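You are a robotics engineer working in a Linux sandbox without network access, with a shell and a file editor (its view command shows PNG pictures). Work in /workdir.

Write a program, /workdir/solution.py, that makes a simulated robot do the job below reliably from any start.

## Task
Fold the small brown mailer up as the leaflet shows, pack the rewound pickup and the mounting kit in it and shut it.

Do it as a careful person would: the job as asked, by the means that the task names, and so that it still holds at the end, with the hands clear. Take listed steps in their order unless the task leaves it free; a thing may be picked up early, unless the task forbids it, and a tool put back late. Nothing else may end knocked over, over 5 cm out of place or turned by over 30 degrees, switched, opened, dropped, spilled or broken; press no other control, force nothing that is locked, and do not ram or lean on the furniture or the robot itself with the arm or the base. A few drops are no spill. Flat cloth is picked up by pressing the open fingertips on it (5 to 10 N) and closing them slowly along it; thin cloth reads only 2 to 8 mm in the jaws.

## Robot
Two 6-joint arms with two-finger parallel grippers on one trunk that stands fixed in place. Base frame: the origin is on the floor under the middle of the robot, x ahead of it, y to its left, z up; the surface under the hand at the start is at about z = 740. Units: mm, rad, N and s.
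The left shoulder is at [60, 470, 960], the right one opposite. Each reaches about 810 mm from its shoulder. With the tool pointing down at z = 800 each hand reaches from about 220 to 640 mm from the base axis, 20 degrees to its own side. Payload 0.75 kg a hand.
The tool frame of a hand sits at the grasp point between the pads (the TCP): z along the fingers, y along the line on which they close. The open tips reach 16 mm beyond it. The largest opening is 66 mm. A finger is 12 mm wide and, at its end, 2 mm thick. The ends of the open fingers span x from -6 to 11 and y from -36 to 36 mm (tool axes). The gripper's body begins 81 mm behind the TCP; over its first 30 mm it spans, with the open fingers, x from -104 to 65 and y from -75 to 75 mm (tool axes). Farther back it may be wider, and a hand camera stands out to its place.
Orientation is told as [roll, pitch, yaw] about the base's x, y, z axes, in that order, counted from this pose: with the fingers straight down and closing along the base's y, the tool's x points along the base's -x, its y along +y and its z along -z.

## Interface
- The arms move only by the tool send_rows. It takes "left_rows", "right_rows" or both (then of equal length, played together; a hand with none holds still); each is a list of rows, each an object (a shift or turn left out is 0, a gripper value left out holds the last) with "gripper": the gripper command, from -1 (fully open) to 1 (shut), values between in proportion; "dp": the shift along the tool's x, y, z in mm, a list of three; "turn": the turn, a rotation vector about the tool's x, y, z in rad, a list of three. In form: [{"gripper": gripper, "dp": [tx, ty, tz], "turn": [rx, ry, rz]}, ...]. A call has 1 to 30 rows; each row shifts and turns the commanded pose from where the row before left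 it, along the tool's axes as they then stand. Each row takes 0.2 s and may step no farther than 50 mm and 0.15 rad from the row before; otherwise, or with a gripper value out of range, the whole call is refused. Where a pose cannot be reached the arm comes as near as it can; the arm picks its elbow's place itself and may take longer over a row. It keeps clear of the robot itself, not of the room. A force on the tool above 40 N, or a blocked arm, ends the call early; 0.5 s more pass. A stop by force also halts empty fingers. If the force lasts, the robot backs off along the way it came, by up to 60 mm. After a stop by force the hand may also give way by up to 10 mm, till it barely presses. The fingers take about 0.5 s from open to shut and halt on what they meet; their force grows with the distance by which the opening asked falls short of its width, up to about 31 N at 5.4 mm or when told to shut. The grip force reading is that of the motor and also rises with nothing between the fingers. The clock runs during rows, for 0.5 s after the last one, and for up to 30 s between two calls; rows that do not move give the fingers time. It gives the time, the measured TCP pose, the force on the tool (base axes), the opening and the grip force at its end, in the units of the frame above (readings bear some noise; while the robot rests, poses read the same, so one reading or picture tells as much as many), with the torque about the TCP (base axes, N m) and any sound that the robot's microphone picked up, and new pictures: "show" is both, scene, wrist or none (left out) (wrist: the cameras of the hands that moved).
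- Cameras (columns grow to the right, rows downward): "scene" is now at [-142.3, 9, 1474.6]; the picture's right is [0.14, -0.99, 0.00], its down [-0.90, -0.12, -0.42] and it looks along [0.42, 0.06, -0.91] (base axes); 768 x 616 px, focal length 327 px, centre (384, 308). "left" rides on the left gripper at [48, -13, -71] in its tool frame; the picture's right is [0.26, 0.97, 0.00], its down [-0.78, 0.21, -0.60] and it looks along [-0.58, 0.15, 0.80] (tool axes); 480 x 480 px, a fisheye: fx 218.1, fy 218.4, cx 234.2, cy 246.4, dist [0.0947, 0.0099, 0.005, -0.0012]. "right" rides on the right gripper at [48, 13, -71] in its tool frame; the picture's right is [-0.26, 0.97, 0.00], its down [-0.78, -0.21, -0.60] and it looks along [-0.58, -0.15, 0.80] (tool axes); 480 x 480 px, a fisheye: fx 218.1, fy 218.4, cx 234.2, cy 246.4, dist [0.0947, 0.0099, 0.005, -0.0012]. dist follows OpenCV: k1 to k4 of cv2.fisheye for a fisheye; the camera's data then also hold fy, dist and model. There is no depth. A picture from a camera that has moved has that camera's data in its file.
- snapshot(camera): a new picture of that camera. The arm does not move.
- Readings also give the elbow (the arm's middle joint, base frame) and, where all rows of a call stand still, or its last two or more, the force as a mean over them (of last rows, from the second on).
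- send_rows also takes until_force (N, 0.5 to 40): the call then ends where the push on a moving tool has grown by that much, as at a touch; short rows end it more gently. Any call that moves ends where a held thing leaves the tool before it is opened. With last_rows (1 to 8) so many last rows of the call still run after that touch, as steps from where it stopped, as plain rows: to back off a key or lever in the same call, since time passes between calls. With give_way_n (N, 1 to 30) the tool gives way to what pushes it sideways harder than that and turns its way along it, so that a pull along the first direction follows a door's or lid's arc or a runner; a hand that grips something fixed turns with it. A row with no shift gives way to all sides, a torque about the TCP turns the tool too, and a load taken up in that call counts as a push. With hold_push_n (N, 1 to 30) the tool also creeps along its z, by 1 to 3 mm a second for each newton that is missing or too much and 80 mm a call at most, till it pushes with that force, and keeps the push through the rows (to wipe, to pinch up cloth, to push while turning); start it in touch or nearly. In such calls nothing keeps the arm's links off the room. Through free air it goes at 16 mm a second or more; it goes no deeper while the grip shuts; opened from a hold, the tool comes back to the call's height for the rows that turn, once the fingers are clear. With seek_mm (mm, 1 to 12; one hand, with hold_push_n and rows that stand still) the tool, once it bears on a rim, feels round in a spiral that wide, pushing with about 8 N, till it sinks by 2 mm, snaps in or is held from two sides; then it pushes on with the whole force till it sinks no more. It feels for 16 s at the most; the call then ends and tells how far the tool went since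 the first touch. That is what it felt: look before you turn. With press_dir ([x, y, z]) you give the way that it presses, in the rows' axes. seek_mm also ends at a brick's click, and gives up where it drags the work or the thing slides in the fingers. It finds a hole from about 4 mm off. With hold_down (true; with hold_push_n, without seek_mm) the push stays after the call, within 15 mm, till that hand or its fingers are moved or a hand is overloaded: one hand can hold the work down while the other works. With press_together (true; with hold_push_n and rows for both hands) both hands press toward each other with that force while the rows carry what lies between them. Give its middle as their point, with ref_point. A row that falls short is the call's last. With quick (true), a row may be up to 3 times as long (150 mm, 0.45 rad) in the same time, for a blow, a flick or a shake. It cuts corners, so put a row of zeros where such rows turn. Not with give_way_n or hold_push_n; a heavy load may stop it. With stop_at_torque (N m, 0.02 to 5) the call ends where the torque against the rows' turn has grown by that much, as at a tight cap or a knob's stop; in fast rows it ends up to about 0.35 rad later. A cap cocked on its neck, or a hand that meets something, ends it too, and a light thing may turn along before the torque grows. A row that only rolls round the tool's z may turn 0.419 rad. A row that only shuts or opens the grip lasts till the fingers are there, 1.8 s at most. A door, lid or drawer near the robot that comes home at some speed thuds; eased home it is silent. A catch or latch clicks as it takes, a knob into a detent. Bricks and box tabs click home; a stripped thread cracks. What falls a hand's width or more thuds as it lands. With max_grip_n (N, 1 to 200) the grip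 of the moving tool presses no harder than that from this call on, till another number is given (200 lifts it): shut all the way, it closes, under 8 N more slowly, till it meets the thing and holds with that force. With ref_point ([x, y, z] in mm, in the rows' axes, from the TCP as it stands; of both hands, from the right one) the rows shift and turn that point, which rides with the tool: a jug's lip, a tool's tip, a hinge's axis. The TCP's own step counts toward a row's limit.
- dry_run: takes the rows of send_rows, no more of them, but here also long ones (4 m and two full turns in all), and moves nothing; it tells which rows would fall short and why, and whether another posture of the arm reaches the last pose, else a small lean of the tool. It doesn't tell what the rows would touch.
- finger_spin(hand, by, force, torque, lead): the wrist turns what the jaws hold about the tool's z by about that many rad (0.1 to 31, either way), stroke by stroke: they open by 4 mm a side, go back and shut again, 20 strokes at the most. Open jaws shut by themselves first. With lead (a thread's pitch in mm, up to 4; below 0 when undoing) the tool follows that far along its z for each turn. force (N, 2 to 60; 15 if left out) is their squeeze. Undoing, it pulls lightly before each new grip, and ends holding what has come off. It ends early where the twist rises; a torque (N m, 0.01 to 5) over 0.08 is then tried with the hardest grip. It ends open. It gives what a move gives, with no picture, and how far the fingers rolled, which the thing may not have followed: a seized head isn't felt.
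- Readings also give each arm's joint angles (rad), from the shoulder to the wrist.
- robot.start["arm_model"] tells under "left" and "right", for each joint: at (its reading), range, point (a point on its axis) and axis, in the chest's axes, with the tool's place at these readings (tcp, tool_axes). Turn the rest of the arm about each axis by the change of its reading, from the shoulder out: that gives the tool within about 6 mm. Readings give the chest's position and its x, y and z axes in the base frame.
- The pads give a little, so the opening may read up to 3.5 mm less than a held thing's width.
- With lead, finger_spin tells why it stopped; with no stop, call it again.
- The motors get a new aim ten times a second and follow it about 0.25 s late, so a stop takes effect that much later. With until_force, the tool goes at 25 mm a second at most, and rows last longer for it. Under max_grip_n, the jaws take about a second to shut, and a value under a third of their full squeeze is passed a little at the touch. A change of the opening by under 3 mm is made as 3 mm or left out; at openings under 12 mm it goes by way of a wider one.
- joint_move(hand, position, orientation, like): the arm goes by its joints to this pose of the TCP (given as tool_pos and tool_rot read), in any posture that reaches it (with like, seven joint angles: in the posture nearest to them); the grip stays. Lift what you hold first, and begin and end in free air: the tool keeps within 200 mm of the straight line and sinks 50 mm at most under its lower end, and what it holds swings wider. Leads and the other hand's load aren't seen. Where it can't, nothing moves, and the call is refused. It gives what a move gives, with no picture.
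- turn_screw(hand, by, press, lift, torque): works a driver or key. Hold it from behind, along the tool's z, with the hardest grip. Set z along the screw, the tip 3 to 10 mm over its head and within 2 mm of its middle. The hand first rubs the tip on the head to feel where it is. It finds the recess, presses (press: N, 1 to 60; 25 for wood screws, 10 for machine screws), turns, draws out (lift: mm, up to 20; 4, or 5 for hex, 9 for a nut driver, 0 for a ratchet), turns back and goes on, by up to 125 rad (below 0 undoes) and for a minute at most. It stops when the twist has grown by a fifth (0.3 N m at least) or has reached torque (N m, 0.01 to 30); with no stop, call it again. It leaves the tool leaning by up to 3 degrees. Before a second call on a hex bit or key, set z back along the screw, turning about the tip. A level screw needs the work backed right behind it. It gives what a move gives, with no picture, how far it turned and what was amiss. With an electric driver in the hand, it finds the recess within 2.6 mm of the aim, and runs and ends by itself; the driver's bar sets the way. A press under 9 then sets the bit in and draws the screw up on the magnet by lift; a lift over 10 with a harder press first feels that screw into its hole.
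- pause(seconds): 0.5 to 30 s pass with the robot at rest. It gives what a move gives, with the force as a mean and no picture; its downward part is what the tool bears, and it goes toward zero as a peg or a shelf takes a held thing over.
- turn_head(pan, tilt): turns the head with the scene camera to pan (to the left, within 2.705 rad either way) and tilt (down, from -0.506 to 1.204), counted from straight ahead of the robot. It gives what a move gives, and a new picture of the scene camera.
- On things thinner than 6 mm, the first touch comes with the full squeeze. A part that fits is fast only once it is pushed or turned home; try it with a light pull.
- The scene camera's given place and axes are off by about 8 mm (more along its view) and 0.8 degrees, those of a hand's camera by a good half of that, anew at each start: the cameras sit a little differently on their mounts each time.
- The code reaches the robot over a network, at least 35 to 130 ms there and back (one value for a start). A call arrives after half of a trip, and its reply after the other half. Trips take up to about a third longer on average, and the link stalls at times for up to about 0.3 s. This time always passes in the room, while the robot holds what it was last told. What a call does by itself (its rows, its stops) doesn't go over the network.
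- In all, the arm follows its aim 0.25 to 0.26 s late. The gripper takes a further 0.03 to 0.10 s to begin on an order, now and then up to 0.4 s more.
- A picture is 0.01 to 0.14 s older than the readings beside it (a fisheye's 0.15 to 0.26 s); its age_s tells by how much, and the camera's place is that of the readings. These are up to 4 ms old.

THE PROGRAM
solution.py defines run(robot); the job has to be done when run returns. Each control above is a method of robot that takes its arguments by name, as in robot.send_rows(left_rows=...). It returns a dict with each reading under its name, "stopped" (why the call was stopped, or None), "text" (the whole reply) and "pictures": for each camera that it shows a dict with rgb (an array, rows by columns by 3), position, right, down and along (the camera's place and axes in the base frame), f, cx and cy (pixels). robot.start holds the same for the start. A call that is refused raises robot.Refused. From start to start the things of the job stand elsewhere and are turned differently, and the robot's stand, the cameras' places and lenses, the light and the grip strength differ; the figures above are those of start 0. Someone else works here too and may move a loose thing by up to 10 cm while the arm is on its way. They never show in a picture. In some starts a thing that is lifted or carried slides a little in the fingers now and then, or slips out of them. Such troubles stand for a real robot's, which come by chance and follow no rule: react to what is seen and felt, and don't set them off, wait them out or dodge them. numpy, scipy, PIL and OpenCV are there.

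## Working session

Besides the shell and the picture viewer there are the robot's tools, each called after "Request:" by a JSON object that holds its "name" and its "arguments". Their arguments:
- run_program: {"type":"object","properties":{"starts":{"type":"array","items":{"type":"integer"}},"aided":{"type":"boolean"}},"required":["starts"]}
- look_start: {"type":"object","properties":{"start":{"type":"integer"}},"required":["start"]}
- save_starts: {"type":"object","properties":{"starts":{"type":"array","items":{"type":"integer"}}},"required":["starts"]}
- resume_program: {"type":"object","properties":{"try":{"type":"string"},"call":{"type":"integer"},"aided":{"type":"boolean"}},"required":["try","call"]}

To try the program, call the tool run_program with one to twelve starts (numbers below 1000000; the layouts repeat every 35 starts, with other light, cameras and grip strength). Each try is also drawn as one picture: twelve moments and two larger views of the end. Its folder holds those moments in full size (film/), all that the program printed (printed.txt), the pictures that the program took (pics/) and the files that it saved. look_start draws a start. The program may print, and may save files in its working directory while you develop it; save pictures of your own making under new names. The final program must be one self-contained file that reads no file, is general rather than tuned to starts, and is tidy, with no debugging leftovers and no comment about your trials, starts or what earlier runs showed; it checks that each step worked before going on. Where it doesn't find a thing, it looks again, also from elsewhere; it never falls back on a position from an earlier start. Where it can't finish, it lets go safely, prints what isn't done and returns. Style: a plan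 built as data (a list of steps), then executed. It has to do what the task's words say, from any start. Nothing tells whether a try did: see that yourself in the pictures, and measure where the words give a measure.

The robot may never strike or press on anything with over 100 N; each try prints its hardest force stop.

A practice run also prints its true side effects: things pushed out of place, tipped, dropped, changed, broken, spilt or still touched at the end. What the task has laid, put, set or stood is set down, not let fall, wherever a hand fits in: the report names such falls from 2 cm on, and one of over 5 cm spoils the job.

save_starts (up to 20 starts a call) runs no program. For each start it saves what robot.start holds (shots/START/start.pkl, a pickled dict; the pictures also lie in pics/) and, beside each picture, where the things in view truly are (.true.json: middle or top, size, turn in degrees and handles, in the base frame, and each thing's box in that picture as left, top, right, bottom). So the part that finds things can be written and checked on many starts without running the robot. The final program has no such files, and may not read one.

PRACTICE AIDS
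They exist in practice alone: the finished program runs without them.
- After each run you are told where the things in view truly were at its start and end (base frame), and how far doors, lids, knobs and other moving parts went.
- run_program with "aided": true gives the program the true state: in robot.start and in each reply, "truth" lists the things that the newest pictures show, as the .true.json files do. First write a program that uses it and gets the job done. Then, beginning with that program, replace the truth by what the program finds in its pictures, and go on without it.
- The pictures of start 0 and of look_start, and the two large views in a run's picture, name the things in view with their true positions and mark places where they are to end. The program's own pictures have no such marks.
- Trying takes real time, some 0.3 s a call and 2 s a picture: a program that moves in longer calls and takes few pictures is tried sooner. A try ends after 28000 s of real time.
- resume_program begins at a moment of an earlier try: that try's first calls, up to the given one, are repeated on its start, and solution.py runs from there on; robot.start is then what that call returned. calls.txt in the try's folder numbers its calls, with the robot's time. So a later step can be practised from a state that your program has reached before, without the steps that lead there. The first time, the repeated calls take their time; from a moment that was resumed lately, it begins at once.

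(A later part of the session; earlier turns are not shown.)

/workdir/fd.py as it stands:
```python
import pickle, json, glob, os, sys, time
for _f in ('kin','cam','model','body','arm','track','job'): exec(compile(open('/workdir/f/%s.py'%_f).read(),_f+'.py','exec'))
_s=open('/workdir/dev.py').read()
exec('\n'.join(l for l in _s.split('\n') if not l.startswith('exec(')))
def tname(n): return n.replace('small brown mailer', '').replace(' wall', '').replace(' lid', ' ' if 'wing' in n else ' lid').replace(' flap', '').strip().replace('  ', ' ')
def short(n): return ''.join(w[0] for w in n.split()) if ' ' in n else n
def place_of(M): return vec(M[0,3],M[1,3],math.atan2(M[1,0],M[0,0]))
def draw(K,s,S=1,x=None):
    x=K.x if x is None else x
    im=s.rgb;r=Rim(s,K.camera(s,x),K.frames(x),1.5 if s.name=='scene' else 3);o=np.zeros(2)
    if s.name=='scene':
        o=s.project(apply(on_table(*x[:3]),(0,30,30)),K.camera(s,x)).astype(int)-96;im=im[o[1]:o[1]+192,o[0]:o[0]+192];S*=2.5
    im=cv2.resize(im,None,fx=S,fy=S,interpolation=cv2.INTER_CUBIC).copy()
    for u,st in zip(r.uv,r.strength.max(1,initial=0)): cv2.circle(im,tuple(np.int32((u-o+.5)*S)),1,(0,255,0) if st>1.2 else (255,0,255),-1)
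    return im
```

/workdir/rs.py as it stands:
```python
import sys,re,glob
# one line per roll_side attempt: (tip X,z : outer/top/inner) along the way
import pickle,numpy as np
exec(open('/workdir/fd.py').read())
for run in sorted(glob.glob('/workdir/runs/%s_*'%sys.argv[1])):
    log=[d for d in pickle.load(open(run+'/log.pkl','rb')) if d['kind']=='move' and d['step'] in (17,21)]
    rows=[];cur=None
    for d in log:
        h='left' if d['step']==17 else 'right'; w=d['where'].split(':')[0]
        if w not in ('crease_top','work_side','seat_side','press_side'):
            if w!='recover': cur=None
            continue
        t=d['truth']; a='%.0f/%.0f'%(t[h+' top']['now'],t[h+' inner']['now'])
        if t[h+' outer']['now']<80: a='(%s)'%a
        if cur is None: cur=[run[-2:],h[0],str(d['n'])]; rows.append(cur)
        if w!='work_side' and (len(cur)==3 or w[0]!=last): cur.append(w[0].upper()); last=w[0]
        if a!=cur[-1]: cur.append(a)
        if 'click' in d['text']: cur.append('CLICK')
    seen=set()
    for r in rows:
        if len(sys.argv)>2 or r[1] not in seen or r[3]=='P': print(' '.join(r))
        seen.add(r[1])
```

```bash
cd /workdir; cat f/arm.py; cat sh_; cat mk
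```

```text
LAG = vec(0.003, 0.0095, 0.0075, 0.002, 0.0035, 0.002)
LAG_BY_LOAD = vec(0.0, 0.00125, 0.0, 0.0, 0.0, 0.0)
SAG = vec(0.0, 0.0029, 0.002, 0.009, 0.007, 0.0)
SAG_KEPT = 0.8
STIFF = vec(130.0, 185.0, 400.0, 90.0, 110.0, 20.0)
EASY_LOW = vec(-2.9, -1.7, 0.35, -2.9, 0.2, -2.99)
PLATE_FRONT, PLATE_TOP = 170.0, 833.0
TIP = vec(2.9, 0.0, 16.0)


def weight_torque(hand, q):
    T, axes, points = chain(hand, q)
    links = ((0.8, (points[1] + points[2]) / 2, 2), (0.9, (points[2] + points[3]) / 2, 3),
             (0.9, points[3] + T[:3, 2] * 90, 5))
    torque = np.zeros(6)
    for mass, at, n in links:
        lever = at - points[:n]
        torque[:n] += mass * 9.81e-3 * (axes[:n, 1] * lever[:, 0] - axes[:n, 0] * lever[:, 1])
    return torque


def aim(z, x):
    """Axes of a tool that points along z, with its x as near to x as can be."""
    z = unit(z)
    x = unit(np.asarray(x, float) - z * np.dot(x, z))
    return np.column_stack([x, np.cross(z, x), z])


def at(R, point, tip=TIP):
    return pose(R, np.asarray(point, float) - R @ tip)


def blend(A, B, t):
    w = rotvec(A[:3, :3].T @ B[:3, :3])
    return pose(A[:3, :3] @ rot(w, t), A[:3, 3] + (B[:3, 3] - A[:3, 3]) * t)


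def gap(A, B):
    return np.linalg.norm(A[:3, 3] - B[:3, 3]), np.linalg.norm(rotvec(A[:3, :3].T @ B[:3, :3]))


def line(A, B, step, turn=0.1):
    d, a = gap(A, B)
    n = max(1, math.ceil(max(d / step, a / turn)))
    return [blend(A, B, (i + 1) / n) for i in range(n)]


class Arm:
    """One arm: what its readings truly mean, and which commands bring it where it is wanted."""

    def __init__(self, hand, start):
        self.hand = hand
        self.offset = np.zeros(6)
        self.shift = np.zeros(3)
        self.read(start)
        self.command = read_pose(start, hand)
        self.mount = inv(self.command) @ View(start["pictures"][hand]).T
        self.goal = self.now()
        self.grip = -1.0
        self.adrift = False

    def read(self, reply):
        self.q = ik(self.hand, read_pose(reply, self.hand), read_joints(reply, self.hand))
        self.opening = reply[self.hand + "_opening"]
        self.force = vec(*reply[self.hand + "_contact_force"])

    def lose_command(self):
        """The robot has put its commanded pose back to about where the arm stands."""
        self.command = fk(self.hand, self.q - SAG_KEPT * SAG * weight_torque(self.hand, self.q))

    def correct(self, offset, shift):
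        q = self.joints(self.goal)
        self.offset, self.shift = offset, shift
        self.goal = self.true_pose(q)

    def true_pose(self, q):
        return moved(fk(self.hand, q + self.offset), self.shift)

    def now(self):
        return self.true_pose(self.q)

    def joints(self, T):
        q = ik(self.hand, moved(T, -self.shift)) - self.offset
        q[5] = wrap(q[5])
        return q

    def can_take(self, T, margin=25.0):
        """Whether the arm reaches a pose at ease, with the gripper clear of the robot's base plate."""
        q = self.joints(T)
        if gap(self.true_pose(q), T)[0] > 1 or np.any(q < EASY_LOW) or np.any(q > HIGH - 0.06):
            return False
        corners = apply(T, hull_corners(self.hand))
        return np.maximum(corners[:, 0] - PLATE_FRONT, corners[:, 2] - PLATE_TOP).min() > margin

    def lag(self, q):
        return LAG + LAG_BY_LOAD * np.abs(weight_torque(self.hand, q))

    def strain(self):
        """How far each joint lies short of its command, the weight's part aside."""
        return wrap(ik(self.hand, self.command) - self.q) + SAG * weight_torque(self.hand, self.q)

    def commands(self, path, push=None, lead=1.0):
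        """Commanded poses along a path: each joint is led by its friction, and by a wanted push."""
        before, out = self.q, []
        side = np.clip(self.strain() / self.lag(self.q), -1, 1)
        for T in path:
            q = self.joints(T)
            side = np.clip(side + (q - before) / (LAG * 0.15), -1, 1)
            c = q + self.lag(q) * side * lead - SAG * weight_torque(self.hand, q)
            if push is not None:
                c += jacobian(self.hand, q)[:3].T @ push * 1e-3 / STIFF
            out.append(fk(self.hand, np.clip(c, LOW + 0.005, HIGH - 0.005)))
            before = q
        return out


class Setback(Exception):
    """A step didn't go as it should."""


def need(condition, complaint):
    if not condition:
        raise Setback(complaint)


class Rig:
    def __init__(self, robot):
        self.robot = robot
        self.reply = robot.start
        self.arms = {hand: Arm(hand, robot.start) for hand in SIDE}
        self.clicks = 0

    def take(self, reply):
        self.reply = reply
        self.clicks += sum(row.count("click") for row in reply["text"].splitlines() if row.startswith("heard"))
        for hand, arm in self.arms.items():
            arm.read(reply)
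            if hand + " hand out of reach" in reply["text"]:
                arm.lose_command()
                arm.adrift = True

    def wait(self, seconds):
        self.take(self.robot.pause(seconds=seconds))

    def sync(self, hand, T=None):
        """A move by the joints, after which the commanded pose is known."""
        arm = self.arms[hand]
        q = arm.q if T is None else arm.joints(T)
        C = fk(hand, q)
        R = C[:3, :3] @ np.diag([-1.0, 1.0, -1.0])
        angles = [math.atan2(R[2, 1], R[2, 2]), -math.asin(R[2, 0]), math.atan2(R[1, 0], R[0, 0])]
        like = np.insert(q * np.where([1, 0, 0, 1, 0, 1], -SIDE[hand], 1), 2, 0.0)
        arm.command, arm.goal, arm.adrift = C, arm.true_pose(q), False
        self.take(self.robot.joint_move(hand=hand, position=C[:3, 3].tolist(), orientation=angles,
                                        like=like.tolist()))

    def play(self, commands, grips=None, rest=0, ramp=False, **options):
        """Sends each hand through its commanded poses, together."""
        grips = grips or {}
        hands = list(dict.fromkeys([*commands, *grips]))
        poses = {h: [self.arms[h].command] for h in hands}
        for i in range(max([len(c) for c in commands.values()] + [1])):
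            ends = {h: commands[h][min(i, len(commands[h]) - 1)] if h in commands else poses[h][-1] for h in hands}
            parts = max(len(line(poses[h][-1], ends[h], 49.0, 0.147)) for h in hands)
            for h in hands:
                poses[h] += [blend(poses[h][-1], ends[h], (k + 1) / parts) for k in range(parts)]
        moving = len(poses[hands[0]]) - 1
        ramps = {h: np.linspace(self.arms[h].grip if ramp else g, g, moving + 1)[1:] for h, g in grips.items()}
        for h in hands:
            poses[h] += [poses[h][-1]] * rest
        for first in range(0, moving + rest, 30):
            rows = {}
            for h in hands:
                part = poses[h][first:first + 31]
                steps = [inv(A) @ B for A, B in zip(part, part[1:])]
                rows[h + "_rows"] = [{"dp": D[:3, 3].tolist(), "turn": rotvec(D[:3, :3]).tolist()} for D in steps]
                for row, grip in zip(rows[h + "_rows"], ramps.get(h, [])[first:]):
                    self.arms[h].grip = row["gripper"] = float(grip)
                self.arms[h].command = part[-1]
            self.take(self.robot.send_rows(**rows, **options))
            if self.reply["stopped"]:
                done = first + self.recover(hands)
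                for h in grips:
                    self.arms[h].grip = ramps[h][min(done, moving) - 1]
                return self.play({h: poses[h][done + 1:] or poses[h][-1:] for h in hands}, grips, 0, ramp, **options)

    def recover(self, hands):
        """After a stop, gives the row to go on from: card that leaves the fingers is no cause for breaking off."""
        stop, idle = self.reply["stopped"], {h: [arm.command] for h, arm in self.arms.items() if h not in hands}
        for hand, arm in self.arms.items():
            if hand in hands or "measured" in stop:
                arm.lose_command()
        row = re.search(r"row (\d+).*left the tool", stop)
        if row is None:
            for arm in self.arms.values():
                arm.goal = arm.now()
            raise Setback("a move was stopped: " + stop)
        if idle:
            self.play(idle)
        return max(int(row[1]), 1)

    def trace(self, paths, push=None, grips=None, **options):
        """Sends each hand along its path of true tool poses."""
        for hand, path in paths.items():
            self.arms[hand].goal = path[-1]
        self.play({h: self.arms[h].commands(path, push) for h, path in paths.items()}, grips, **options)

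    def follow(self, hand, poses, step=12.0, push=None, grip=None, **options):
        """Straight lines through true tool poses."""
        path = [self.arms[hand].goal]
        for T in poses:
            path += line(path[-1], T, step)
        self.trace({hand: path[1:]}, push, None if grip is None else {hand: grip}, **options)

    def travel(self, hand, T, grip=None):
        """Through free air, joint by joint."""
        arm = self.arms[hand]
        a, b = arm.q, arm.joints(T)
        n = max(len(line(arm.now(), T, 42.0, 0.135)), math.ceil(abs(b[5] - a[5]) / 0.135))
        path = [arm.true_pose(a + (b - a) * (i + 1) / n) for i in range(n - 1)] + [T]
        self.trace({hand: path}, None, None if grip is None else {hand: grip})
        if np.abs(arm.strain()).max() > 0.06:
            self.wait(0.5)
        if arm.adrift or np.abs(arm.strain()).max() > 0.055:
            self.sync(hand)
            self.follow(hand, [T])

    def relax(self, hand, push=None):
        """Commands the place where the arm stands, so that it presses with the given push only."""
        arm = self.arms[hand]
        arm.goal = arm.now()
        self.play({hand: arm.commands([arm.goal], push, lead=0.0)})

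    def settle(self, hand, within=1.2, tries=3):
        """Takes out what is left between the tool and its goal."""
        arm = self.arms[hand]
        for _ in range(tries):
            if np.linalg.norm(apply(arm.now(), TIP) - apply(arm.goal, TIP)) < within:
                return
            miss = arm.joints(arm.goal) - arm.q
            strain, lag = arm.strain(), arm.lag(arm.q)
            turning = (miss * strain < 0.3 * lag * np.abs(miss)) & (np.abs(miss) > 0.0015)
            step = miss + np.where(turning, np.sign(miss) * lag * 0.9 - strain, 0)
            self.play({hand: [fk(hand, ik(hand, arm.command) + step)]})


def jaws(opening):
    return 1.0 - opening / 33.0
#!/bin/bash
awk -v a=$2 -v b=$3 '{n=($1=="!!"||$1=="L"||$1=="XX"||$1=="S")?$2:$1} n+0>=a && n+0<=b' runs/$1*/out.txt | sed 's/; the commanded.*one//; s/work_side:2/ws/; s/stopped in row//' | cut -c1-${4:-130}
#!/usr/bin/env python3
"""mk [final] [-r RUN_startN STEP]... [-s STOP] [-a ATTEMPTS]: builds solution.py from f/; -r embeds the state before that step and prints the call for resume_program"""
import sys, pickle, glob, base64, py_compile
a = sys.argv[1:]; states = []
opt = lambda k, d: int(a[a.index(k) + 1]) if k in a else d
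for i in range(len(a)):
    if a[i] == '-r':
        run = sorted(glob.glob('/workdir/runs/' + a[i + 1]))[0]
        d = [d for d in pickle.load(open(run + '/log.pkl', 'rb')) if d['kind'] == 'state' and d['step'] == int(a[i + 2])][-1]
        states.append(base64.b64encode(d['state'])); print('resume', run.split('/')[-1], d['call'])
s = ''.join(open('/workdir/f/%s.py' % f).read() for f in 'kin cam model body arm track job skills plan'.split())
if 'final' not in a:
    s += open('/workdir/f/dev.py').read() + '\nSTATE = %r\nSTOP, ATTEMPTS = %d, %d\n' % (states, opt('-s', 99), opt('-a', 3))
open('/workdir/solution.py', 'w').write(s); py_compile.compile('/workdir/solution.py', doraise=True)
```

```bash
cd /workdir; ./sh_ 068_start68 322 400 200; head -3 runs/068_start68/out.txt | cut -c1-300; cat t14.py
```

```text
  322 scoop:18 l at -183 -19 11 err -9 1 -8 F -11 -2 -9 op 44 | | 386 10 -88 
  323 scoop:18 l at -182 -19 16 err -10 2 -8 F -10 -2 -9 op 44 | li=4 lt=4 | 386 10 -88 
  324 scoop:18 l at -181 -19 22 err -10 2 -7 F -13 -3 -8 op 44 | li=9 lt=9 | 386 10 -88 
  325 scoop:18 l at -178 -20 28 err -11 3 -7 F -15 -3 -6 op 44 | li=13 lt=12 | 386 9 -88 
  326 scoop:18 l at -173 -20 38 err -11 4 -4 F -14 -3 -3 op 44 | li=23 | 386 9 -89 
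  327 scoop:18 l at -162 -20 49 err -7 5 1 F -13 -4 2 op 44 | li=46 lt=6 | 387 9 -89 
  328 scoop:18 l at -150 -19 56 err -3 5 3 F -17 -13 15 op 44 | li=67 lt=0 | 387 9 -89 
  329 scoop:18 l at -136 -20 61 err 2 5 6 F -12 -10 14 op 43 | li=82 | 387 9 -89 
  330 scoop:21 l at -141 -22 83 err 1 3 -4 F -1 -0 -9 op 42 | li=39 | 387 9 -89 
  331 ready:5 l at -194 -12 116 err 0 0 -4 F 8 11 -2 op 42 | | 387 9 -89 
L 334 scoop:23 sl share 0.88 off -0.4 -0.7 -0.4°
  335 crease_top:7 l at -231 0 50 err 1 -0 -4 F 1 3 5 op 0 | | 387 9 -89 
  336 crease_top:8 l at -201 2 12 err 1 1 -2 F -4 -8 7 op 0 | | 387 9 -89 
  337 crease_top:13 l at -100 2 66 err 1 2 -2 F -8 -9 8 op 0 | lo=76 | 387 9 -89 
  338 crease_top:14 l at -84 2 69 err 0 2 -3 F -7 -9 6 op 0 | lbe=90 lfe=90 lo=90 | 387 9 -89 
  339 ws l at -79 2 69 err -3 2 1 F -18 -14 15 op 0 | lbe=119 lfe=124 lt=19 | 387 9 -89 
  340 ws l at -68 3 65 err 1 4 3 F -11 -9 12 op 0 | lbe=98 lfe=100 li=44 lt=63 | 388 8 -89 
  341 ws l at -64 4 63 err 0 5 5 F -13 -12 15 op 0 | lbe=103 lfe=104 li=35 lt=82 | 388 8 -89 
  342 crease_top:17 l at -64 4 63 err 0 0 -0 F -9 -7 21 op 0 | li=30 | 388 8 -89 
  343 crease_top:17 l at -64 4 62 err 0 0 -1 F -12 -9 35 op 0 | li=16 lt=88 | 388 8 -89 
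!! 344 crease_top:19 stopped (left hand): the force on the tool passed its limit at 44 N (the readings are from after the stop); the commande []
  344 crease_top:19 | li=28 lt=85 | 388 8 -89 
  345 crease_top:20 l at -120 10 116 err 6 12 36 F 7 11 -7 op 0 | li=35 lo=51 lt=48 | 388 8 -89 
  346 seat_side:5 l at -126 8 107 err 5 11 25 F -2 -1 -6 op 40 | lbe=86 | 388 8 -89 
  349 seat_side:5 l at -132 -4 81 err 0 -1 -1 F -1 2 5 op 40 | lfe=85 | 388 8 -89 
  350 ws l at -110 -2 51 err -0 1 0 F -8 -8 7 op 40 | li=49 lt=66 | 388 8 -89 
  351 ws l at -93 -2 53 err -0 -0 -1 F 7 11 -7 op 40 | lo=62 | 388 8 -89 
  352 ws l at -85 -1 57 err 0 -1 -1 F -1 0 -8 op 37 | lo=70 lt=62 | 389 2 -89 
  353 ws l at -84 -1 56 err 0 1 2 F -9 -7 6 op 37 | front=85 lt=65 | 390 -3 -89 
  354 ws l at -76 -1 56 err 7 0 11 F -9 -8 11 op 38 | lbe=110 lfe=88 li=56 lo=80 lt=59 | 390 -4 -89 
  355 ws l at -70 -0 55 err 14 0 22 F -8 -9 18 op 37 | back=92 lbe=128 li=66 lo=88 lt=50 lw=-2 | 390 -4 -89 
XX 355 the side wall is stuck
  360 stand_down:8 l at -69 0 55 err 1 1 0 F 7 5 -1 op 37 | li=62 lt=55 | 390 -4 -89 
  361 stand_down:9 l at -69 -0 55 err 1 0 0 F -3 -1 -1 op 45 | back=87 lbe=88 li=54 lo=82 lt=61 | 390 -4 -89 
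  362 stand_down:10 l at -83 -34 131 err 1 -0 -2 F 12 6 -5 op 45 | lfe=85 li=38 lt=49 | 387 -7 -87 
  364 let_go:16 r at 104 -5 92 err -3 12 27 F -6 11 -10 op 30 | lo=51 | 393 -0 -82 
  366 ready:5 l at -201 6 119 err -0 -0 -1 F 10 10 -6 op 45 | | 393 -1 -82 
L 369 view_side:7 sl share 0.97 off -0.9 -0.3 -0.3°
L 371 steady:6 s share 0.97 off -0.6 -0.5 -0.2°
  372 station:24 l at -140 1 30 err 1 1 0 F -8 -8 5 op 0 | | 393 -0 -82 
  373 station:24 r at 139 0 30 err -1 2 -0 F 5 -10 4 op 0 | | 393 -0 -82 
L 377 station:25 slr share 0.97 off -0.7 -0.3 -0.2°
  378 station:27 r at 139 1 7 err -1 3 5 F 7 -11 10 op 0 | | 394 0 -82 
  379 station:29 r at 138 -1 6 err 2 6 3 F -3 12 1 op 0 | back=84 | 381 21 -86 
  380 station:30 r at 141 -3 48 err -1 0 -2 F -7 10 -9 op 0 | | 380 20 -87 
L 384 station:32 slr share 0.95 off -0.4 0.5 -0.3°
  385 station:24 l at -141 2 30 err -1 1 0 F 0 3 5 op 0 | | 380 20 -87 
  386 station:24 r at 139 0 31 err -1 0 1 F 7 -9 5 op 0 | | 380 20 -87 
L 390 station:25 slr share 0.95 off -0.3 0.5 -0.3°
  391 station:27 r at 140 1 7 err -1 2 5 F 7 -10 12 op 0 | | 381 22 -87 
!! 392 station:29  2 (left hand): the force on the tool passed its limit at 59 N (the readings are from after the stop); the []
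  392 station:29 r at 140 1 6 err -7 -1 3 F 2 -3 4 op 0 | | 380 21 -86 
XX 392 a move was stopped:  2 (left hand): the force on the tool passed its limit at 59 N (the readings are from after the stop)
  397 stand_down:8 l at -136 5 4 err -0 0 0 F 5 11 -1 op 0 | | 381 21 -86 
  398 stand_down:9 l at -136 3 5 err 0 -2 0 F -3 -3 3 op 17 | | 381 21 -86 
  399 stand_down:10 l at -172 5 84 err -0 -3 -1 F 7 10 -8 op 18 | | 381 22 -86 
-- 0 find the mailer and the board from call 0 t 0.0
L   4 survey:8 s share 0.69 off 0.0 -0.0 0.0°
S   6 find:5 board scene fit 0.79 at 364 -278 -82 off 1 3 -0 age 0
exec(open('/workdir/fd.py').read())
run=sys.argv[1]; a,b=int(sys.argv[2]),int(sys.argv[3])
log=[d for d in pickle.load(open('/workdir/runs/'+run+'/log.pkl','rb')) if d['kind']=='move' and a<=d['n']<=b]
def pts(h,T,op):
    out=[]
    for lo,hi in hull_boxes(h,op):
        g=np.array(np.meshgrid(*[np.linspace(l,u,max(2,int((u-l)/6))) for l,u in zip(lo,hi)])).reshape(3,-1).T
        out.append(apply(T,g))
    return np.vstack(out)
from scipy.spatial import cKDTree
for d in log:
    P={h:pts(h,d['now'][h],d[h+'_opening']) for h in SIDE}
    dist,i=cKDTree(P['left']).query(P['right']); k=dist.argmin()
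    h=sys.argv[4]
    q=ik(h,read_pose(d,h),read_joints(d,h)); qc=ik(h,d['cmd'][h])
    print(d['n'],d['where'],'gap %.0f'%dist[k],'at',np.round(apply(inv(d['now']['right']),P['right'][k])),np.round(apply(inv(d['now']['left']),P['left'][i[k]])),'q',np.round(q,2),'strain',np.round(wrap(qc-q),3),'M',d[h+'_moment'],'Fl',d['left_contact_force'])
print(log[-1]['text']); print(LOW,HIGH)
```

```bash
cd /workdir; python3 rs.py 068; for s in 71 72 74; do grep -B7 -A3 -E '^!!.*force' runs/068_start$s/out.txt | cut -c1-170; echo; done
```

```text
63 l 345 C (1/32) (5/34) 4/34 15/44 29/64 54/47 63/46 95/32 98/32 (57/34) S (57/34) (73/40) (71/40) (64/37) 64/37 78/44 88/50 95/55 86/80 74/96 74/97 73/98 72/99 72/100 71/101 70/103 74/97 75/97 70/110 73/107 77/104 80/101 CLICK 80/101 79/100
63 r 452 C (-0/30) (4/33) 3/32 16/38 36/52 48/54 58/45 94/26 98/24 (58/29) S (58/29) (76/38) (71/37) (62/33) 72/35 83/44 93/50 98/55 72/102 80/101 CLICK 80/101 80/100
64 l 455 C (1/36) (4/42) 3/39 8/39 25/65 43/59 49/55 92/31 95/26 (56/36) S (56/36) (69/43) (68/44) (62/42) 68/44 72/56 82/64 91/64 73/99 69/109 79/102 82/99 CLICK 82/98
64 r 553 C (-0/25) (3/27) 3/27 13/27 55/28 75/30 97/27 99/27 (58/27) S (58/27) (80/33) (77/33) (72/33) 75/32 88/39 98/44 98/54 73/99 74/99 80/100 CLICK 80/100 80/99
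65 l 361 C (-0/28) (4/33) 4/32 12/37 37/48 51/51 56/46 94/24 98/24 (58/29) S (58/29) (75/34) (73/36) (68/34) 72/34 83/40 88/52 96/54 70/106 77/103 78/102 81/100 CLICK 81/99 81/98
65 r 461 C (-1/28) (3/30) 3/30 14/32 61/34 67/38 81/29 98/29 99/29 (58/28) S (58/28) (78/35) (77/35) (71/35) 71/34 84/40 92/49 98/54 75/97 80/101 CLICK 80/100 80/99
66 l 349 C (0/34) (4/37) 3/37 13/46 23/68 28/72 32/69 87/33 92/24 (54/38) S (54/38) (68/44) (67/45) (62/43) 64/43 76/52 80/62 88/63 75/96 74/97 70/104 79/101 80/101 CLICK 80/101 81/99
66 r 447 C (-1/24) (3/27) 3/26 13/28 60/29 63/40 85/26 98/26 (58/26) S (58/26) (79/31) (78/32) (74/32) 74/31 81/45 95/48 98/54 81/87 69/109 82/99 CLICK 82/99 82/97
68 l 335 C (1/39) (2/39) 2/39 19/39 63/44 82/35 84/30 88/16 85/28 (48/35) S (48/35) (66/49) (65/49) (62/48) (65/49) 59/56 50/66
69 l 348 C (0/34) (4/37) 3/37 15/46 31/66 47/54 55/49 95/31 98/31 (58/35) S (58/35) (73/42) (70/42) (65/40) 66/40 79/46 86/55 93/58 83/84 69/108 69/110 86/95 CLICK 86/95 85/94
69 r 444 C (-1/29) (3/31) 3/31 17/34 71/34 71/33 84/30 98/30 99/30 (58/30) S (58/30) (76/36) (73/36) (66/35) 72/35 83/44 94/49 98/56 80/89 80/101 CLICK 80/101 80/100
70 l 349 C (0/33) (4/38) 4/38 9/42 24/64 34/66 41/60 90/28 93/22 (55/35) S (55/35) (68/40) (67/41) (60/38) 66/40 78/46 84/56 92/59 84/83 72/100 72/101 81/100 CLICK 81/100 81/98
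70 r 445 C (-0/25) (3/26) 3/26 19/28 72/28 71/32 97/26 98/26 (58/26) S (58/26) (80/32) (75/32) (69/31) 70/30 87/38 98/43 98/54 80/88 74/106 80/101 CLICK 80/100 80/99
71 l 362 C (0/36) (4/38) 3/38 16/48 27/70 63/45 71/37 97/37 98/37 (58/37) S (58/37) (71/43) (68/43) (61/39) 67/42 79/47 86/56 92/60 80/87 72/99 72/100 71/101 70/103 70/105 79/101 79/100 80/100 CLICK 80/100 80/99
71 r 465 C (-1/29) (2/29) 2/29 23/35 44/52 67/38 97/30 95/30
72 l 359 C (2/26) (6/27) 6/27 14/27 62/28 79/25 82/20 88/8 90/5 (52/18) S (52/18) (77/30) (75/32) (74/31) (78/32) 71/48 98/47 98/56 81/87 72/100 72/101 71/102 70/103 79/101 80/101 78/101 79/102 80/100 CLICK 82/99 82/98
72 r 463 C (-1/25) (2/26) 2/26 22/29 72/29 76/27 97/26 96/26
73 l 409 C (0/36) (4/40) 3/39 10/40 27/68 31/70 34/67 86/29 93/14 (54/37) S (54/37) (70/45) (67/45) (62/42) 66/44 74/52 82/61 89/64 78/92 72/108 80/100 CLICK 83/98 82/97
73 r 504 C (-0/25) (4/28) 4/28 15/33 43/43 56/44 65/37 98/26 (58/26) S (58/26) (80/33) (77/33) (72/32) 72/32 87/36 97/42 98/53 76/96 72/109 79/101 82/99 CLICK 82/99 82/98
74 l 384 C (3/26) (8/31) 7/30 12/33 38/46 55/47 60/43 94/22 96/18 (56/27) S (56/27) (75/33) (74/34) (67/32) 71/32 82/39 90/49 96/54 82/86 82/99 CLICK 82/98 82/97
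74 r 478 C (1/24) (4/25) 4/25 21/27 65/29 76/28 97/26 98/26 95/25 (54/25) S (54/25) (78/32) (76/33) (70/32) 71/31 83/40 94/47 98/51 95/67 81/88 80/88 70/110 74/96 75/96 72/108 80/101 CLICK 80/100 80/99
75 l 387 C (0/33) (4/37) 3/36 12/40 27/65 32/68 41/60 94/30 97/30 (57/35) S (57/35) (72/42) (71/42) (64/40) 67/40 81/46 86/57 94/58 77/92 72/108 73/107 80/100 CLICK 82/98 82/97
75 r 484 C (-1/23) (3/25) 3/25 12/26 58/29 70/34 87/25 98/25 (57/25) S (57/25) (80/30) (77/31) (72/30) 73/29 84/40 97/45 98/53 78/92 73/107 82/98 CLICK 82/98 82/97
  466 crease_top:8 r at 207 -2 7 err -1 -1 -1 F 6 -10 8 op 0 | | 388 46 -89 
  467 crease_top:13 r at 99 -1 66 err -2 1 -2 F 7 -8 4 op 0 | rfe=88 ro=78 rt=2 | 389 47 -89 
  468 crease_top:14 r at 84 -0 71 err -1 2 -1 F 8 -9 7 op 0 | ro=89 | 389 47 -89 
  469 work_side:2 r at 78 0 70 err 1 4 2 F 15 -12 12 op 0 | rbe=92 ri=35 rt=23 | 390 48 -88 
  470 work_side:2 r at 67 1 68 err -3 5 6 F 10 -9 10 op 0 | ri=52 rt=44 | 390 48 -88 
  471 work_side:2 r at 65 1 64 err -1 5 6 F 14 -11 12 op 0 | ri=38 rt=67 | 390 48 -88 
  472 crease_top:17 r at 63 1 60 err -2 0 -4 F 10 -7 17 op 0 | ri=30 rt=97 | 390 48 -88 
!! 473 crease_top:17 stopped in row 1 (right hand): the force on the tool passed its limit at 40 N (the readings are from after the stop); th []
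  473 crease_top:17 r at 62 1 60 err -0 0 0 F 1 0 3 op 0 | rfe=92 | 390 48 -88 
XX 473 a move was stopped: stopped in row 1 (right hand): the force on the tool passed its limit at 40 N (the readings are from after the stop); the commanded pose is now
  474 run:12 | rt=93 | 390 49 -88 

  464 crease_top:8 r at 207 0 6 err -2 1 -2 F 6 -8 6 op 0 | | 387 46 -89 
  465 crease_top:13 r at 101 -2 66 err -0 2 -2 F 8 -9 5 op 0 | rfe=88 ro=75 | 389 48 -88 
  466 crease_top:14 r at 84 -3 70 err -1 1 -2 F 9 -10 6 op 0 | ro=89 | 389 48 -88 
  467 work_side:2 r at 79 -2 69 err 1 4 1 F 17 -12 10 op 0 | rbe=92 rfe=91 ri=29 rt=22 | 390 49 -87 
  468 work_side:2 r at 75 -2 65 err 3 7 3 F 18 -13 12 op 0 | rt=72 | 391 51 -86 
  469 work_side:2 r at 65 -4 63 err -3 5 5 F 13 -12 10 op 0 | rt=76 | 391 51 -86 
  470 crease_top:17 r at 64 -4 61 err -1 0 -2 F 12 -14 20 op 0 | rt=97 | 391 51 -86 
!! 471 crease_top:17 stopped in row 1 (right hand): the force on the tool passed its limit at 40 N (the readings are from after the stop); th []
  471 crease_top:17 r at 64 -4 61 err -0 0 0 F 2 -0 1 op 0 | | 392 51 -86 
XX 471 a move was stopped: stopped in row 1 (right hand): the force on the tool passed its limit at 40 N (the readings are from after the stop); the commanded pose is now
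  476 stand_down:8 r at 64 -3 62 err -0 0 1 F 1 1 0 op 0 | rt=89 | 392 51 -86 

  480 crease_top:13 r at 101 -1 65 err 0 1 -3 F 9 -10 7 op 0 | rfe=88 ro=75 rt=4 | 382 48 -89 
  481 crease_top:14 r at 84 -0 70 err -0 2 -2 F 9 -10 7 op 0 | ro=89 | 382 48 -89 
  482 work_side:2 r at 79 -1 69 err 2 4 1 F 15 -14 13 op 0 | rbe=92 rfe=91 ri=27 rt=21 | 383 49 -88 
  483 work_side:2 r at 70 -1 66 err -1 5 4 F 9 -8 9 op 0 | rt=65 | 384 50 -87 
  484 work_side:2 r at 66 -1 63 err -1 5 5 F 13 -10 12 op 0 | rt=76 | 384 50 -87 
  485 crease_top:17 r at 64 -1 61 err -2 -0 -3 F 5 -8 16 op 0 | rbe=90 rt=97 | 384 50 -87 
  486 crease_top:17 r at 63 -1 60 err -1 -0 -0 F 15 -10 34 op 0 | | 384 50 -87 
!! 487 crease_top:19 stopped (right hand): the force on the tool passed its limit at 40 N (the readings are from after the stop); the command []
  487 crease_top:19 | rbe=93 | 384 50 -87 
  488 crease_top:20 r at 121 7 123 err -6 14 43 F -8 13 -8 op 0 | rbe=90 ro=50 rt=54 | 384 49 -88 
  489 seat_side:5 r at 126 6 118 err -7 13 36 F 5 -6 -2 op 40 | | 384 49 -88 
```

```bash
cd /workdir; ./sh_ 068_start64 268 350 170
```

```text
L 270 scoop:23 sl share 0.95 off -0.4 -0.4 -0.3°
  271 let_go:16 r at 68 -28 28 err -1 1 -0 F -10 7 -9 op 46 | | 388 13 -92 
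  272 hold_down:11 r at 148 -4 31 err -3 -2 -0 F -7 9 -9 op 60 | | 388 13 -92 
L 275 hold_down:12 sl share 0.95 off -0.2 -0.4 -0.3°
  276 hold_down:13 r at 133 -2 8 err -2 -0 2 F 7 -9 10 op 60 | | 389 14 -92 
  277 hold_down:15 r at 132 -2 7 err -1 1 -1 F 3 3 22 op 60 | | 390 14 -92 
  278 raise_wall:17 l at -131 -80 60 err -1 -1 0 F 0 4 4 op 26 | | 390 14 -92 
!! 279 raise_wall:18  8 (left hand): the force on the tool passed its limit at 40 N (the readings are from after the stop); the []
  279 raise_wall:18 l at -117 -77 13 err -19 3 -5 F -1 -1 1 op 26 | lfe=2 | 391 13 -92 
XX 279 a move was stopped:  8 (left hand): the force on the tool passed its limit at 40 N (the readings are from after the stop)
  284 stand_down:8 l at -117 -77 13 err 0 -0 0 F -0 1 -3 op 26 | | 391 13 -92 
  285 stand_down:9 l at -116 -77 16 err 2 0 2 F 1 -2 4 op 33 | lfe=13 | 391 13 -92 
  286 stand_down:10 l at -171 -78 80 err -1 -1 -1 F 5 8 -10 op 34 | | 391 13 -92 
  288 let_go:16 r at 181 -4 67 err -1 -2 -1 F -6 10 -9 op 60 | | 391 13 -92 
  290 ready:5 l at -189 -12 118 err 1 -0 -2 F -2 -2 -8 op 34 | | 391 13 -92 
L 293 raise_wall:10 sl share 0.94 off -0.3 -0.3 -0.3° lfe 22/13~2
L 295 lift_ear:4 s share 0.95 off -0.3 -0.3 -0.3° lfe 21/13~3
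  296 ready:5 r at 189 -10 120 err -1 1 -0 F 1 -1 -8 op 60 | | 391 13 -92 
  297 hold_down:11 r at 152 -1 32 err 1 -0 -0 F -1 3 4 op 60 | | 391 13 -92 
L 300 hold_down:12 sl share 0.96 off -0.3 -0.3 -0.3°
  301 hold_down:13 r at 133 -1 8 err -1 1 2 F 8 -8 9 op 60 | | 391 14 -92 
  302 hold_down:15 r at 133 -0 7 err -0 0 -0 F 0 -2 19 op 60 | | 391 14 -92 
  303 raise_wall:17 l at -130 -78 60 err 1 -0 0 F 1 4 5 op 26 | | 391 14 -92 
  304 raise_wall:18 l at -97 -78 19 err -0 0 0 F -7 -6 7 op 26 | lfe=5 | 391 14 -92 
  305 raise_wall:19 l at -96 -79 18 err 1 -0 -0 F -6 -7 5 op 0 | lfe=13 | 391 14 -92 
  306 raise_wall:22 l at -102 -51 24 err -5 -25 6 F -1 3 -8 op 0 | | 391 14 -92 
  309 raise_wall:24 l at -106 -53 20 err 0 -1 -1 F -5 -7 5 op 0 | | 392 14 -92 
  310 raise_wall:25 l at -107 -53 20 err -0 -1 -1 F 1 -1 -1 op 30 | | 392 14 -92 
  311 raise_wall:26 l at -157 -53 69 err 1 -1 -0 F 6 9 -8 op 30 | | 392 14 -92 
  312 ready:5 l at -189 -10 121 err 0 -0 1 F -1 -2 -10 op 30 | | 392 14 -92 
L 315 raise_wall:28 sl share 0.96 off -0.2 -0.4 -0.3°
XX 315 the wall didn't stay up
  321 let_go:16 r at 181 -1 66 err -0 0 -2 F -7 9 -8 op 60 | | 391 13 -92 
L 325 raise_wall:10 sl share 0.96 off -0.1 -0.2 -0.4°
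L 327 lift_ear:4 s share 0.96 off -0.2 -0.3 -0.4° lfe 10/13~2
  328 ready:5 r at 189 -11 120 err -1 1 0 F 1 -1 -9 op 60 | | 391 13 -92 
  329 hold_down:11 r at 88 -29 30 err 1 -1 -1 F -2 3 4 op 46 | | 391 13 -92 
L 332 hold_down:12 sl share 0.96 off -0.0 -0.0 -0.4°
  333 hold_down:13 r at 67 -27 8 err -2 1 2 F 7 -6 8 op 46 | | 391 13 -92 
  334 hold_down:15 r at 67 -26 8 err -0 0 -0 F -2 3 17 op 46 | | 391 13 -92 
  335 scoop:6 l at -100 -76 27 err -1 -0 -0 F -10 -8 5 op 66 | | 391 13 -92 
L 338 scoop:7 sl share 0.96 off -0.2 -0.3 -0.4°
  339 scoop:8 l at -100 -78 4 err -1 -2 4 F -10 -6 17 op 66 | | 391 13 -92 
  340 scoop:9 l at -100 -78 4 err -0 0 0 F -1 -1 4 op 66 | | 391 13 -92 
  341 scoop:10 l at -102 -78 4 err -1 1 -1 F 1 3 8 op 43 | | 392 12 -92 
  342 scoop:12 l at -102 -78 4 err -6 1 2 F -22 -15 16 op 43 | | 393 9 -93 
  343 scoop:18 l at -102 -77 4 err -6 1 0 F -17 -9 14 op 43 | | 393 8 -93 
  344 scoop:18 l at -102 -77 4 err -6 2 -2 F -3 3 1 op 43 | | 393 8 -93 
  345 scoop:18 l at -103 -77 5 err -6 2 -4 F -10 -2 -8 op 42 | | 393 7 -93 
!! 346 scoop:18  1 (left hand): the held thing left the tool []
  346 scoop:18 l at -102 -78 10 err -6 1 -2 F -3 -2 0 op 42 | lfe=21 | 393 7 -93 
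  347 recover:12 r at 62 -28 7 err 0 0 -1 F -2 2 18 op 46 | | 393 7 -93 
  348 scoop:18 l at -101 -78 11 err -5 1 -1 F -6 -1 -7 op 42 | | 393 7 -93 
  349 scoop:18 l at -99 -77 16 err -4 2 -0 F -7 -1 -6 op 42 | lfe=29 | 393 7 -93 
  350 scoop:18 l at -97 -77 20 err -3 1 -1 F -6 -1 -7 op 42 | lfe=35 | 393 7 -93 
```

```bash
cd /workdir; ./sh_ 068_start74 618 700 170
```

```text
L 620 fold_wing:23 sl share 0.94 off 0.0 -0.1 -0.4° lw 97/88~1 li 107/95~4 lfe 85/89~2 rw 95/87~2
  621 fold_tuck:16 l at -128 57 197 err -3 0 10 F -2 -11 7 op 30 | | 368 14 -92 
  622 fold_tuck:17 l at -60 58 199 err -4 2 12 F -8 -12 7 op 30 | | 368 14 -92 
  623 fold_tuck:18 l at -56 58 188 err 0 1 1 F -7 -12 6 op 30 | | 368 14 -92 
  624 fold_tuck:19 l at -56 58 187 err 1 1 -0 F -7 -11 6 op 2 | | 368 14 -92 
  625 fold_tuck:22 l at -56 5 156 err -1 -0 5 F 6 13 -7 op 2 | lid=10 rt=83 tuck=89 | 367 16 -91 1
  626 let_go:3 r at 36 -53 50 err -0 1 0 F -3 2 -2 op 2 | | 368 17 -91 2
  627 let_go:4 r at 36 -56 51 err -0 1 0 F -2 3 -4 op 14 | | 372 16 -91 4
  628 let_go:5 r at 105 -56 139 err -1 0 -1 F -10 10 -7 op 13 | | 372 16 -91 4
  629 fold_tuck:24 l at -58 -47 116 err -0 4 11 F 2 4 5 op 2 | lid=42 | 381 15 -90 5
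  631 fold_tuck:26 l at -56 -25 164 err -1 2 10 F -4 -11 7 op 2 | lid=19 tuck=58 | 380 16 -91 6
  632 fold_tuck:27 l at -57 -22 166 err -1 4 12 F -5 -11 6 op 16 | tuck=52 | 379 16 -90 
  633 fold_tuck:28 l at -116 -21 163 err -2 2 9 F 5 11 -10 op 16 | | 379 16 -90 
  634 ready:5 r at 190 -28 120 err -1 0 0 F 0 -1 -9 op 13 | | 379 16 -90 
L 638 fold_tuck:30 slr share 0.96 off 0.2 0.1 -0.6° ri 100/96~3 rt 79/83~3 lbe 80/90~2 lw 96/88~1 li 107/95~4 lt 76/84~4 lfe 85/89~3 tuck 58/52~1
  639 ready:5 r at 190 -12 122 err -0 -0 2 F 7 -11 0 op 13 | | 379 16 -90 
  640 shut_lid:17 r at 194 36 109 err -0 -1 1 F 3 -14 4 op 0 | | 379 16 -90 
  641 shut_lid:19 r at 23 57 36 err -1 0 -2 F -14 22 -10 op 0 | | 379 16 -91 
L 644 shut_lid:20 sl share 0.95 off 0.2 -0.2 0.1° ri 100/96~3 rt 79/83~3 lw 95/88~2 front 95/90~1 li 108/95~4 lt 77/84~4 tuck 60/52~1
  645 shut_lid:23 l at -106 7 195 err -2 1 11 F -0 -0 -7 op 41 | | 379 16 -91 
  646 shut_lid:24 l at 23 9 198 err -3 3 13 F -18 -14 -4 op 41 | | 379 16 -91 
  647 shut_lid:29 l at 25 10 173 err -1 5 13 F 5 3 5 op 41 | | 379 16 -91 
  648 shut_lid:29 l at 26 -13 139 err 0 6 16 F 17 14 2 op 41 | lid=36 tuck=66 | 379 16 -91 
  649 shut_lid:29 l at 27 -16 124 err 3 2 16 F 2 2 8 op 41 | lid=41 tuck=87 | 378 15 -89 
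  650 shut_lid:29 l at 27 -12 114 err 3 2 16 F -15 -13 3 op 41 | tuck=105 | 380 14 -89 
  651 shut_lid:29 l at 27 -16 103 err 4 -0 17 F 3 -0 8 op 41 | lid=50 tuck=110 | 381 13 -90 
  652 shut_lid:29 l at 27 -17 95 err 4 1 17 F 5 -1 8 op 41 | lid=53 tuck=113 | 381 14 -90 
  653 shut_lid:29 l at 27 -23 92 err 2 7 18 F 13 9 -1 op 42 | lid=58 tuck=106 | 379 15 -90 
  654 shut_lid:30 l at 26 -37 80 err -0 5 14 F -4 -1 4 op 61 | lid=68 tuck=65 | 375 16 -90 
  655 shut_lid:31 l at 28 -38 72 err 3 6 16 F 4 2 8 op 61 | lid=75 tuck=62 | 375 16 -90 
  656 shut_lid:32 l at 27 -37 71 err -2 0 -0 F 3 -2 3 op 61 | | 375 16 -90 
  658 shut_lid:34 l at 25 -38 137 err -0 4 11 F -2 -0 -10 op 61 | lid=47 | 374 16 -90 
  659 ready:5 l at -189 -0 127 err 1 3 7 F 8 13 -3 op 61 | | 374 16 -90 
  660 let_go:14 r at 192 39 107 err -2 -1 -1 F -5 15 -9 op 0 | | 374 16 -90 
  661 ready:5 r at 189 -9 119 err -1 -1 -1 F -8 13 -3 op 0 | | 374 16 -90 
L 665 view_lid:4 slr share 0.85 off 1.9 -0.2 -0.1° rt 79/83~4 lo 97/90~1 lw 93/88~2 li 108/95~4 lt 76/84~4 rw 91/88~2
XX 665 the lid didn't stay shut
  671 stand_down:8 r at 188 -10 120 err -1 -0 0 F -3 6 1 op 0 | | 374 16 -90 
  672 stand_down:9 r at 189 -10 120 err -1 -1 0 F 2 -3 -3 op 18 | | 374 16 -90 
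  673 stand_down:10 r at 213 -11 204 err -2 -1 -1 F -1 0 -9 op 18 | | 374 16 -90 
  675 ready:5 r at 191 -11 120 err -0 -0 0 F 0 1 6 op 18 | | 374 16 -90 
L 679 view_lid:4 slr share 0.87 off 0.3 -0.1 -0.1° ri 100/96~4 rt 78/83~4 lo 99/90~1 lw 93/88~2 lt 76/84~4 rw 92/88~2
  680 shut_lid:17 r at 194 38 108 err 0 0 0 F 3 -15 4 op 0 | | 374 16 -90 
  681 shut_lid:19 r at 24 57 36 err 1 -1 -2 F -13 23 -10 op 0 | | 374 16 -90 
L 684 shut_lid:20 sl share 0.86 off 0.0 -1.1 0.3° rt 79/83~4 lo 99/90~1 lt 76/84~5 rw 93/88~2
  685 shut_lid:23 l at -105 -38 134 err -1 -1 -1 F -10 -10 -0 op 41 | | 374 16 -90 
  686 shut_lid:24 l at 24 -38 135 err -2 -2 -1 F -17 -10 -2 op 41 | | 374 16 -90 
  687 shut_lid:29 l at 27 -37 113 err 1 -0 0 F 3 4 5 op 41 | lid=52 | 374 16 -90 
  688 shut_lid:29 l at 28 -22 109 err 3 -4 0 F -17 -14 0 op 41 | tuck=89 | 373 15 -90 1
  689 shut_lid:29 l at 28 -19 101 err 3 -5 3 F -15 -14 4 op 41 | tuck=104 | 373 14 -89 
  690 shut_lid:29 l at 28 -20 91 err 4 -4 5 F 3 -1 9 op 42 | lid=59 tuck=108 | 375 14 -90 
!! 691 shut_lid:29  3 (left hand): the held thing left the tool []
  691 shut_lid:29 l at 28 -23 83 err 5 -4 6 F -7 -5 -0 op 42 | lid=66 | 375 13 -90 
  692 recover:12 r at 22 58 39 err 0 1 1 F -12 21 -9 op 0 | | 375 13 -90 
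  693 shut_lid:29 l at 28 -23 81 err 4 -5 3 F 2 -3 7 op 42 | | 375 13 -90 
  694 shut_lid:29 l at 28 -27 76 err 1 3 3 F 18 12 -2 op 41 | lid=74 tuck=101 | 374 16 -91 
  695 shut_lid:30 l at 26 -37 69 err -1 2 2 F -4 -1 3 op 60 | lid=80 tuck=98 | 366 16 -91 
  696 shut_lid:31 l at 28 -38 60 err 0 2 4 F 2 3 8 op 60 | lid=88 tuck=92 | 366 16 -91 
  697 shut_lid:32 l at 26 -38 56 err -2 -1 -4 F -5 -3 6 op 60 | lid=92 tuck=88 | 366 16 -91 
  699 shut_lid:34 l at 27 -40 124 err -1 -1 -2 F -1 -0 -9 op 60 | | 366 16 -91 
  700 ready:5 l at -189 -7 121 err 0 0 1 F 8 14 -3 op 60 | | 366 16 -91 
```

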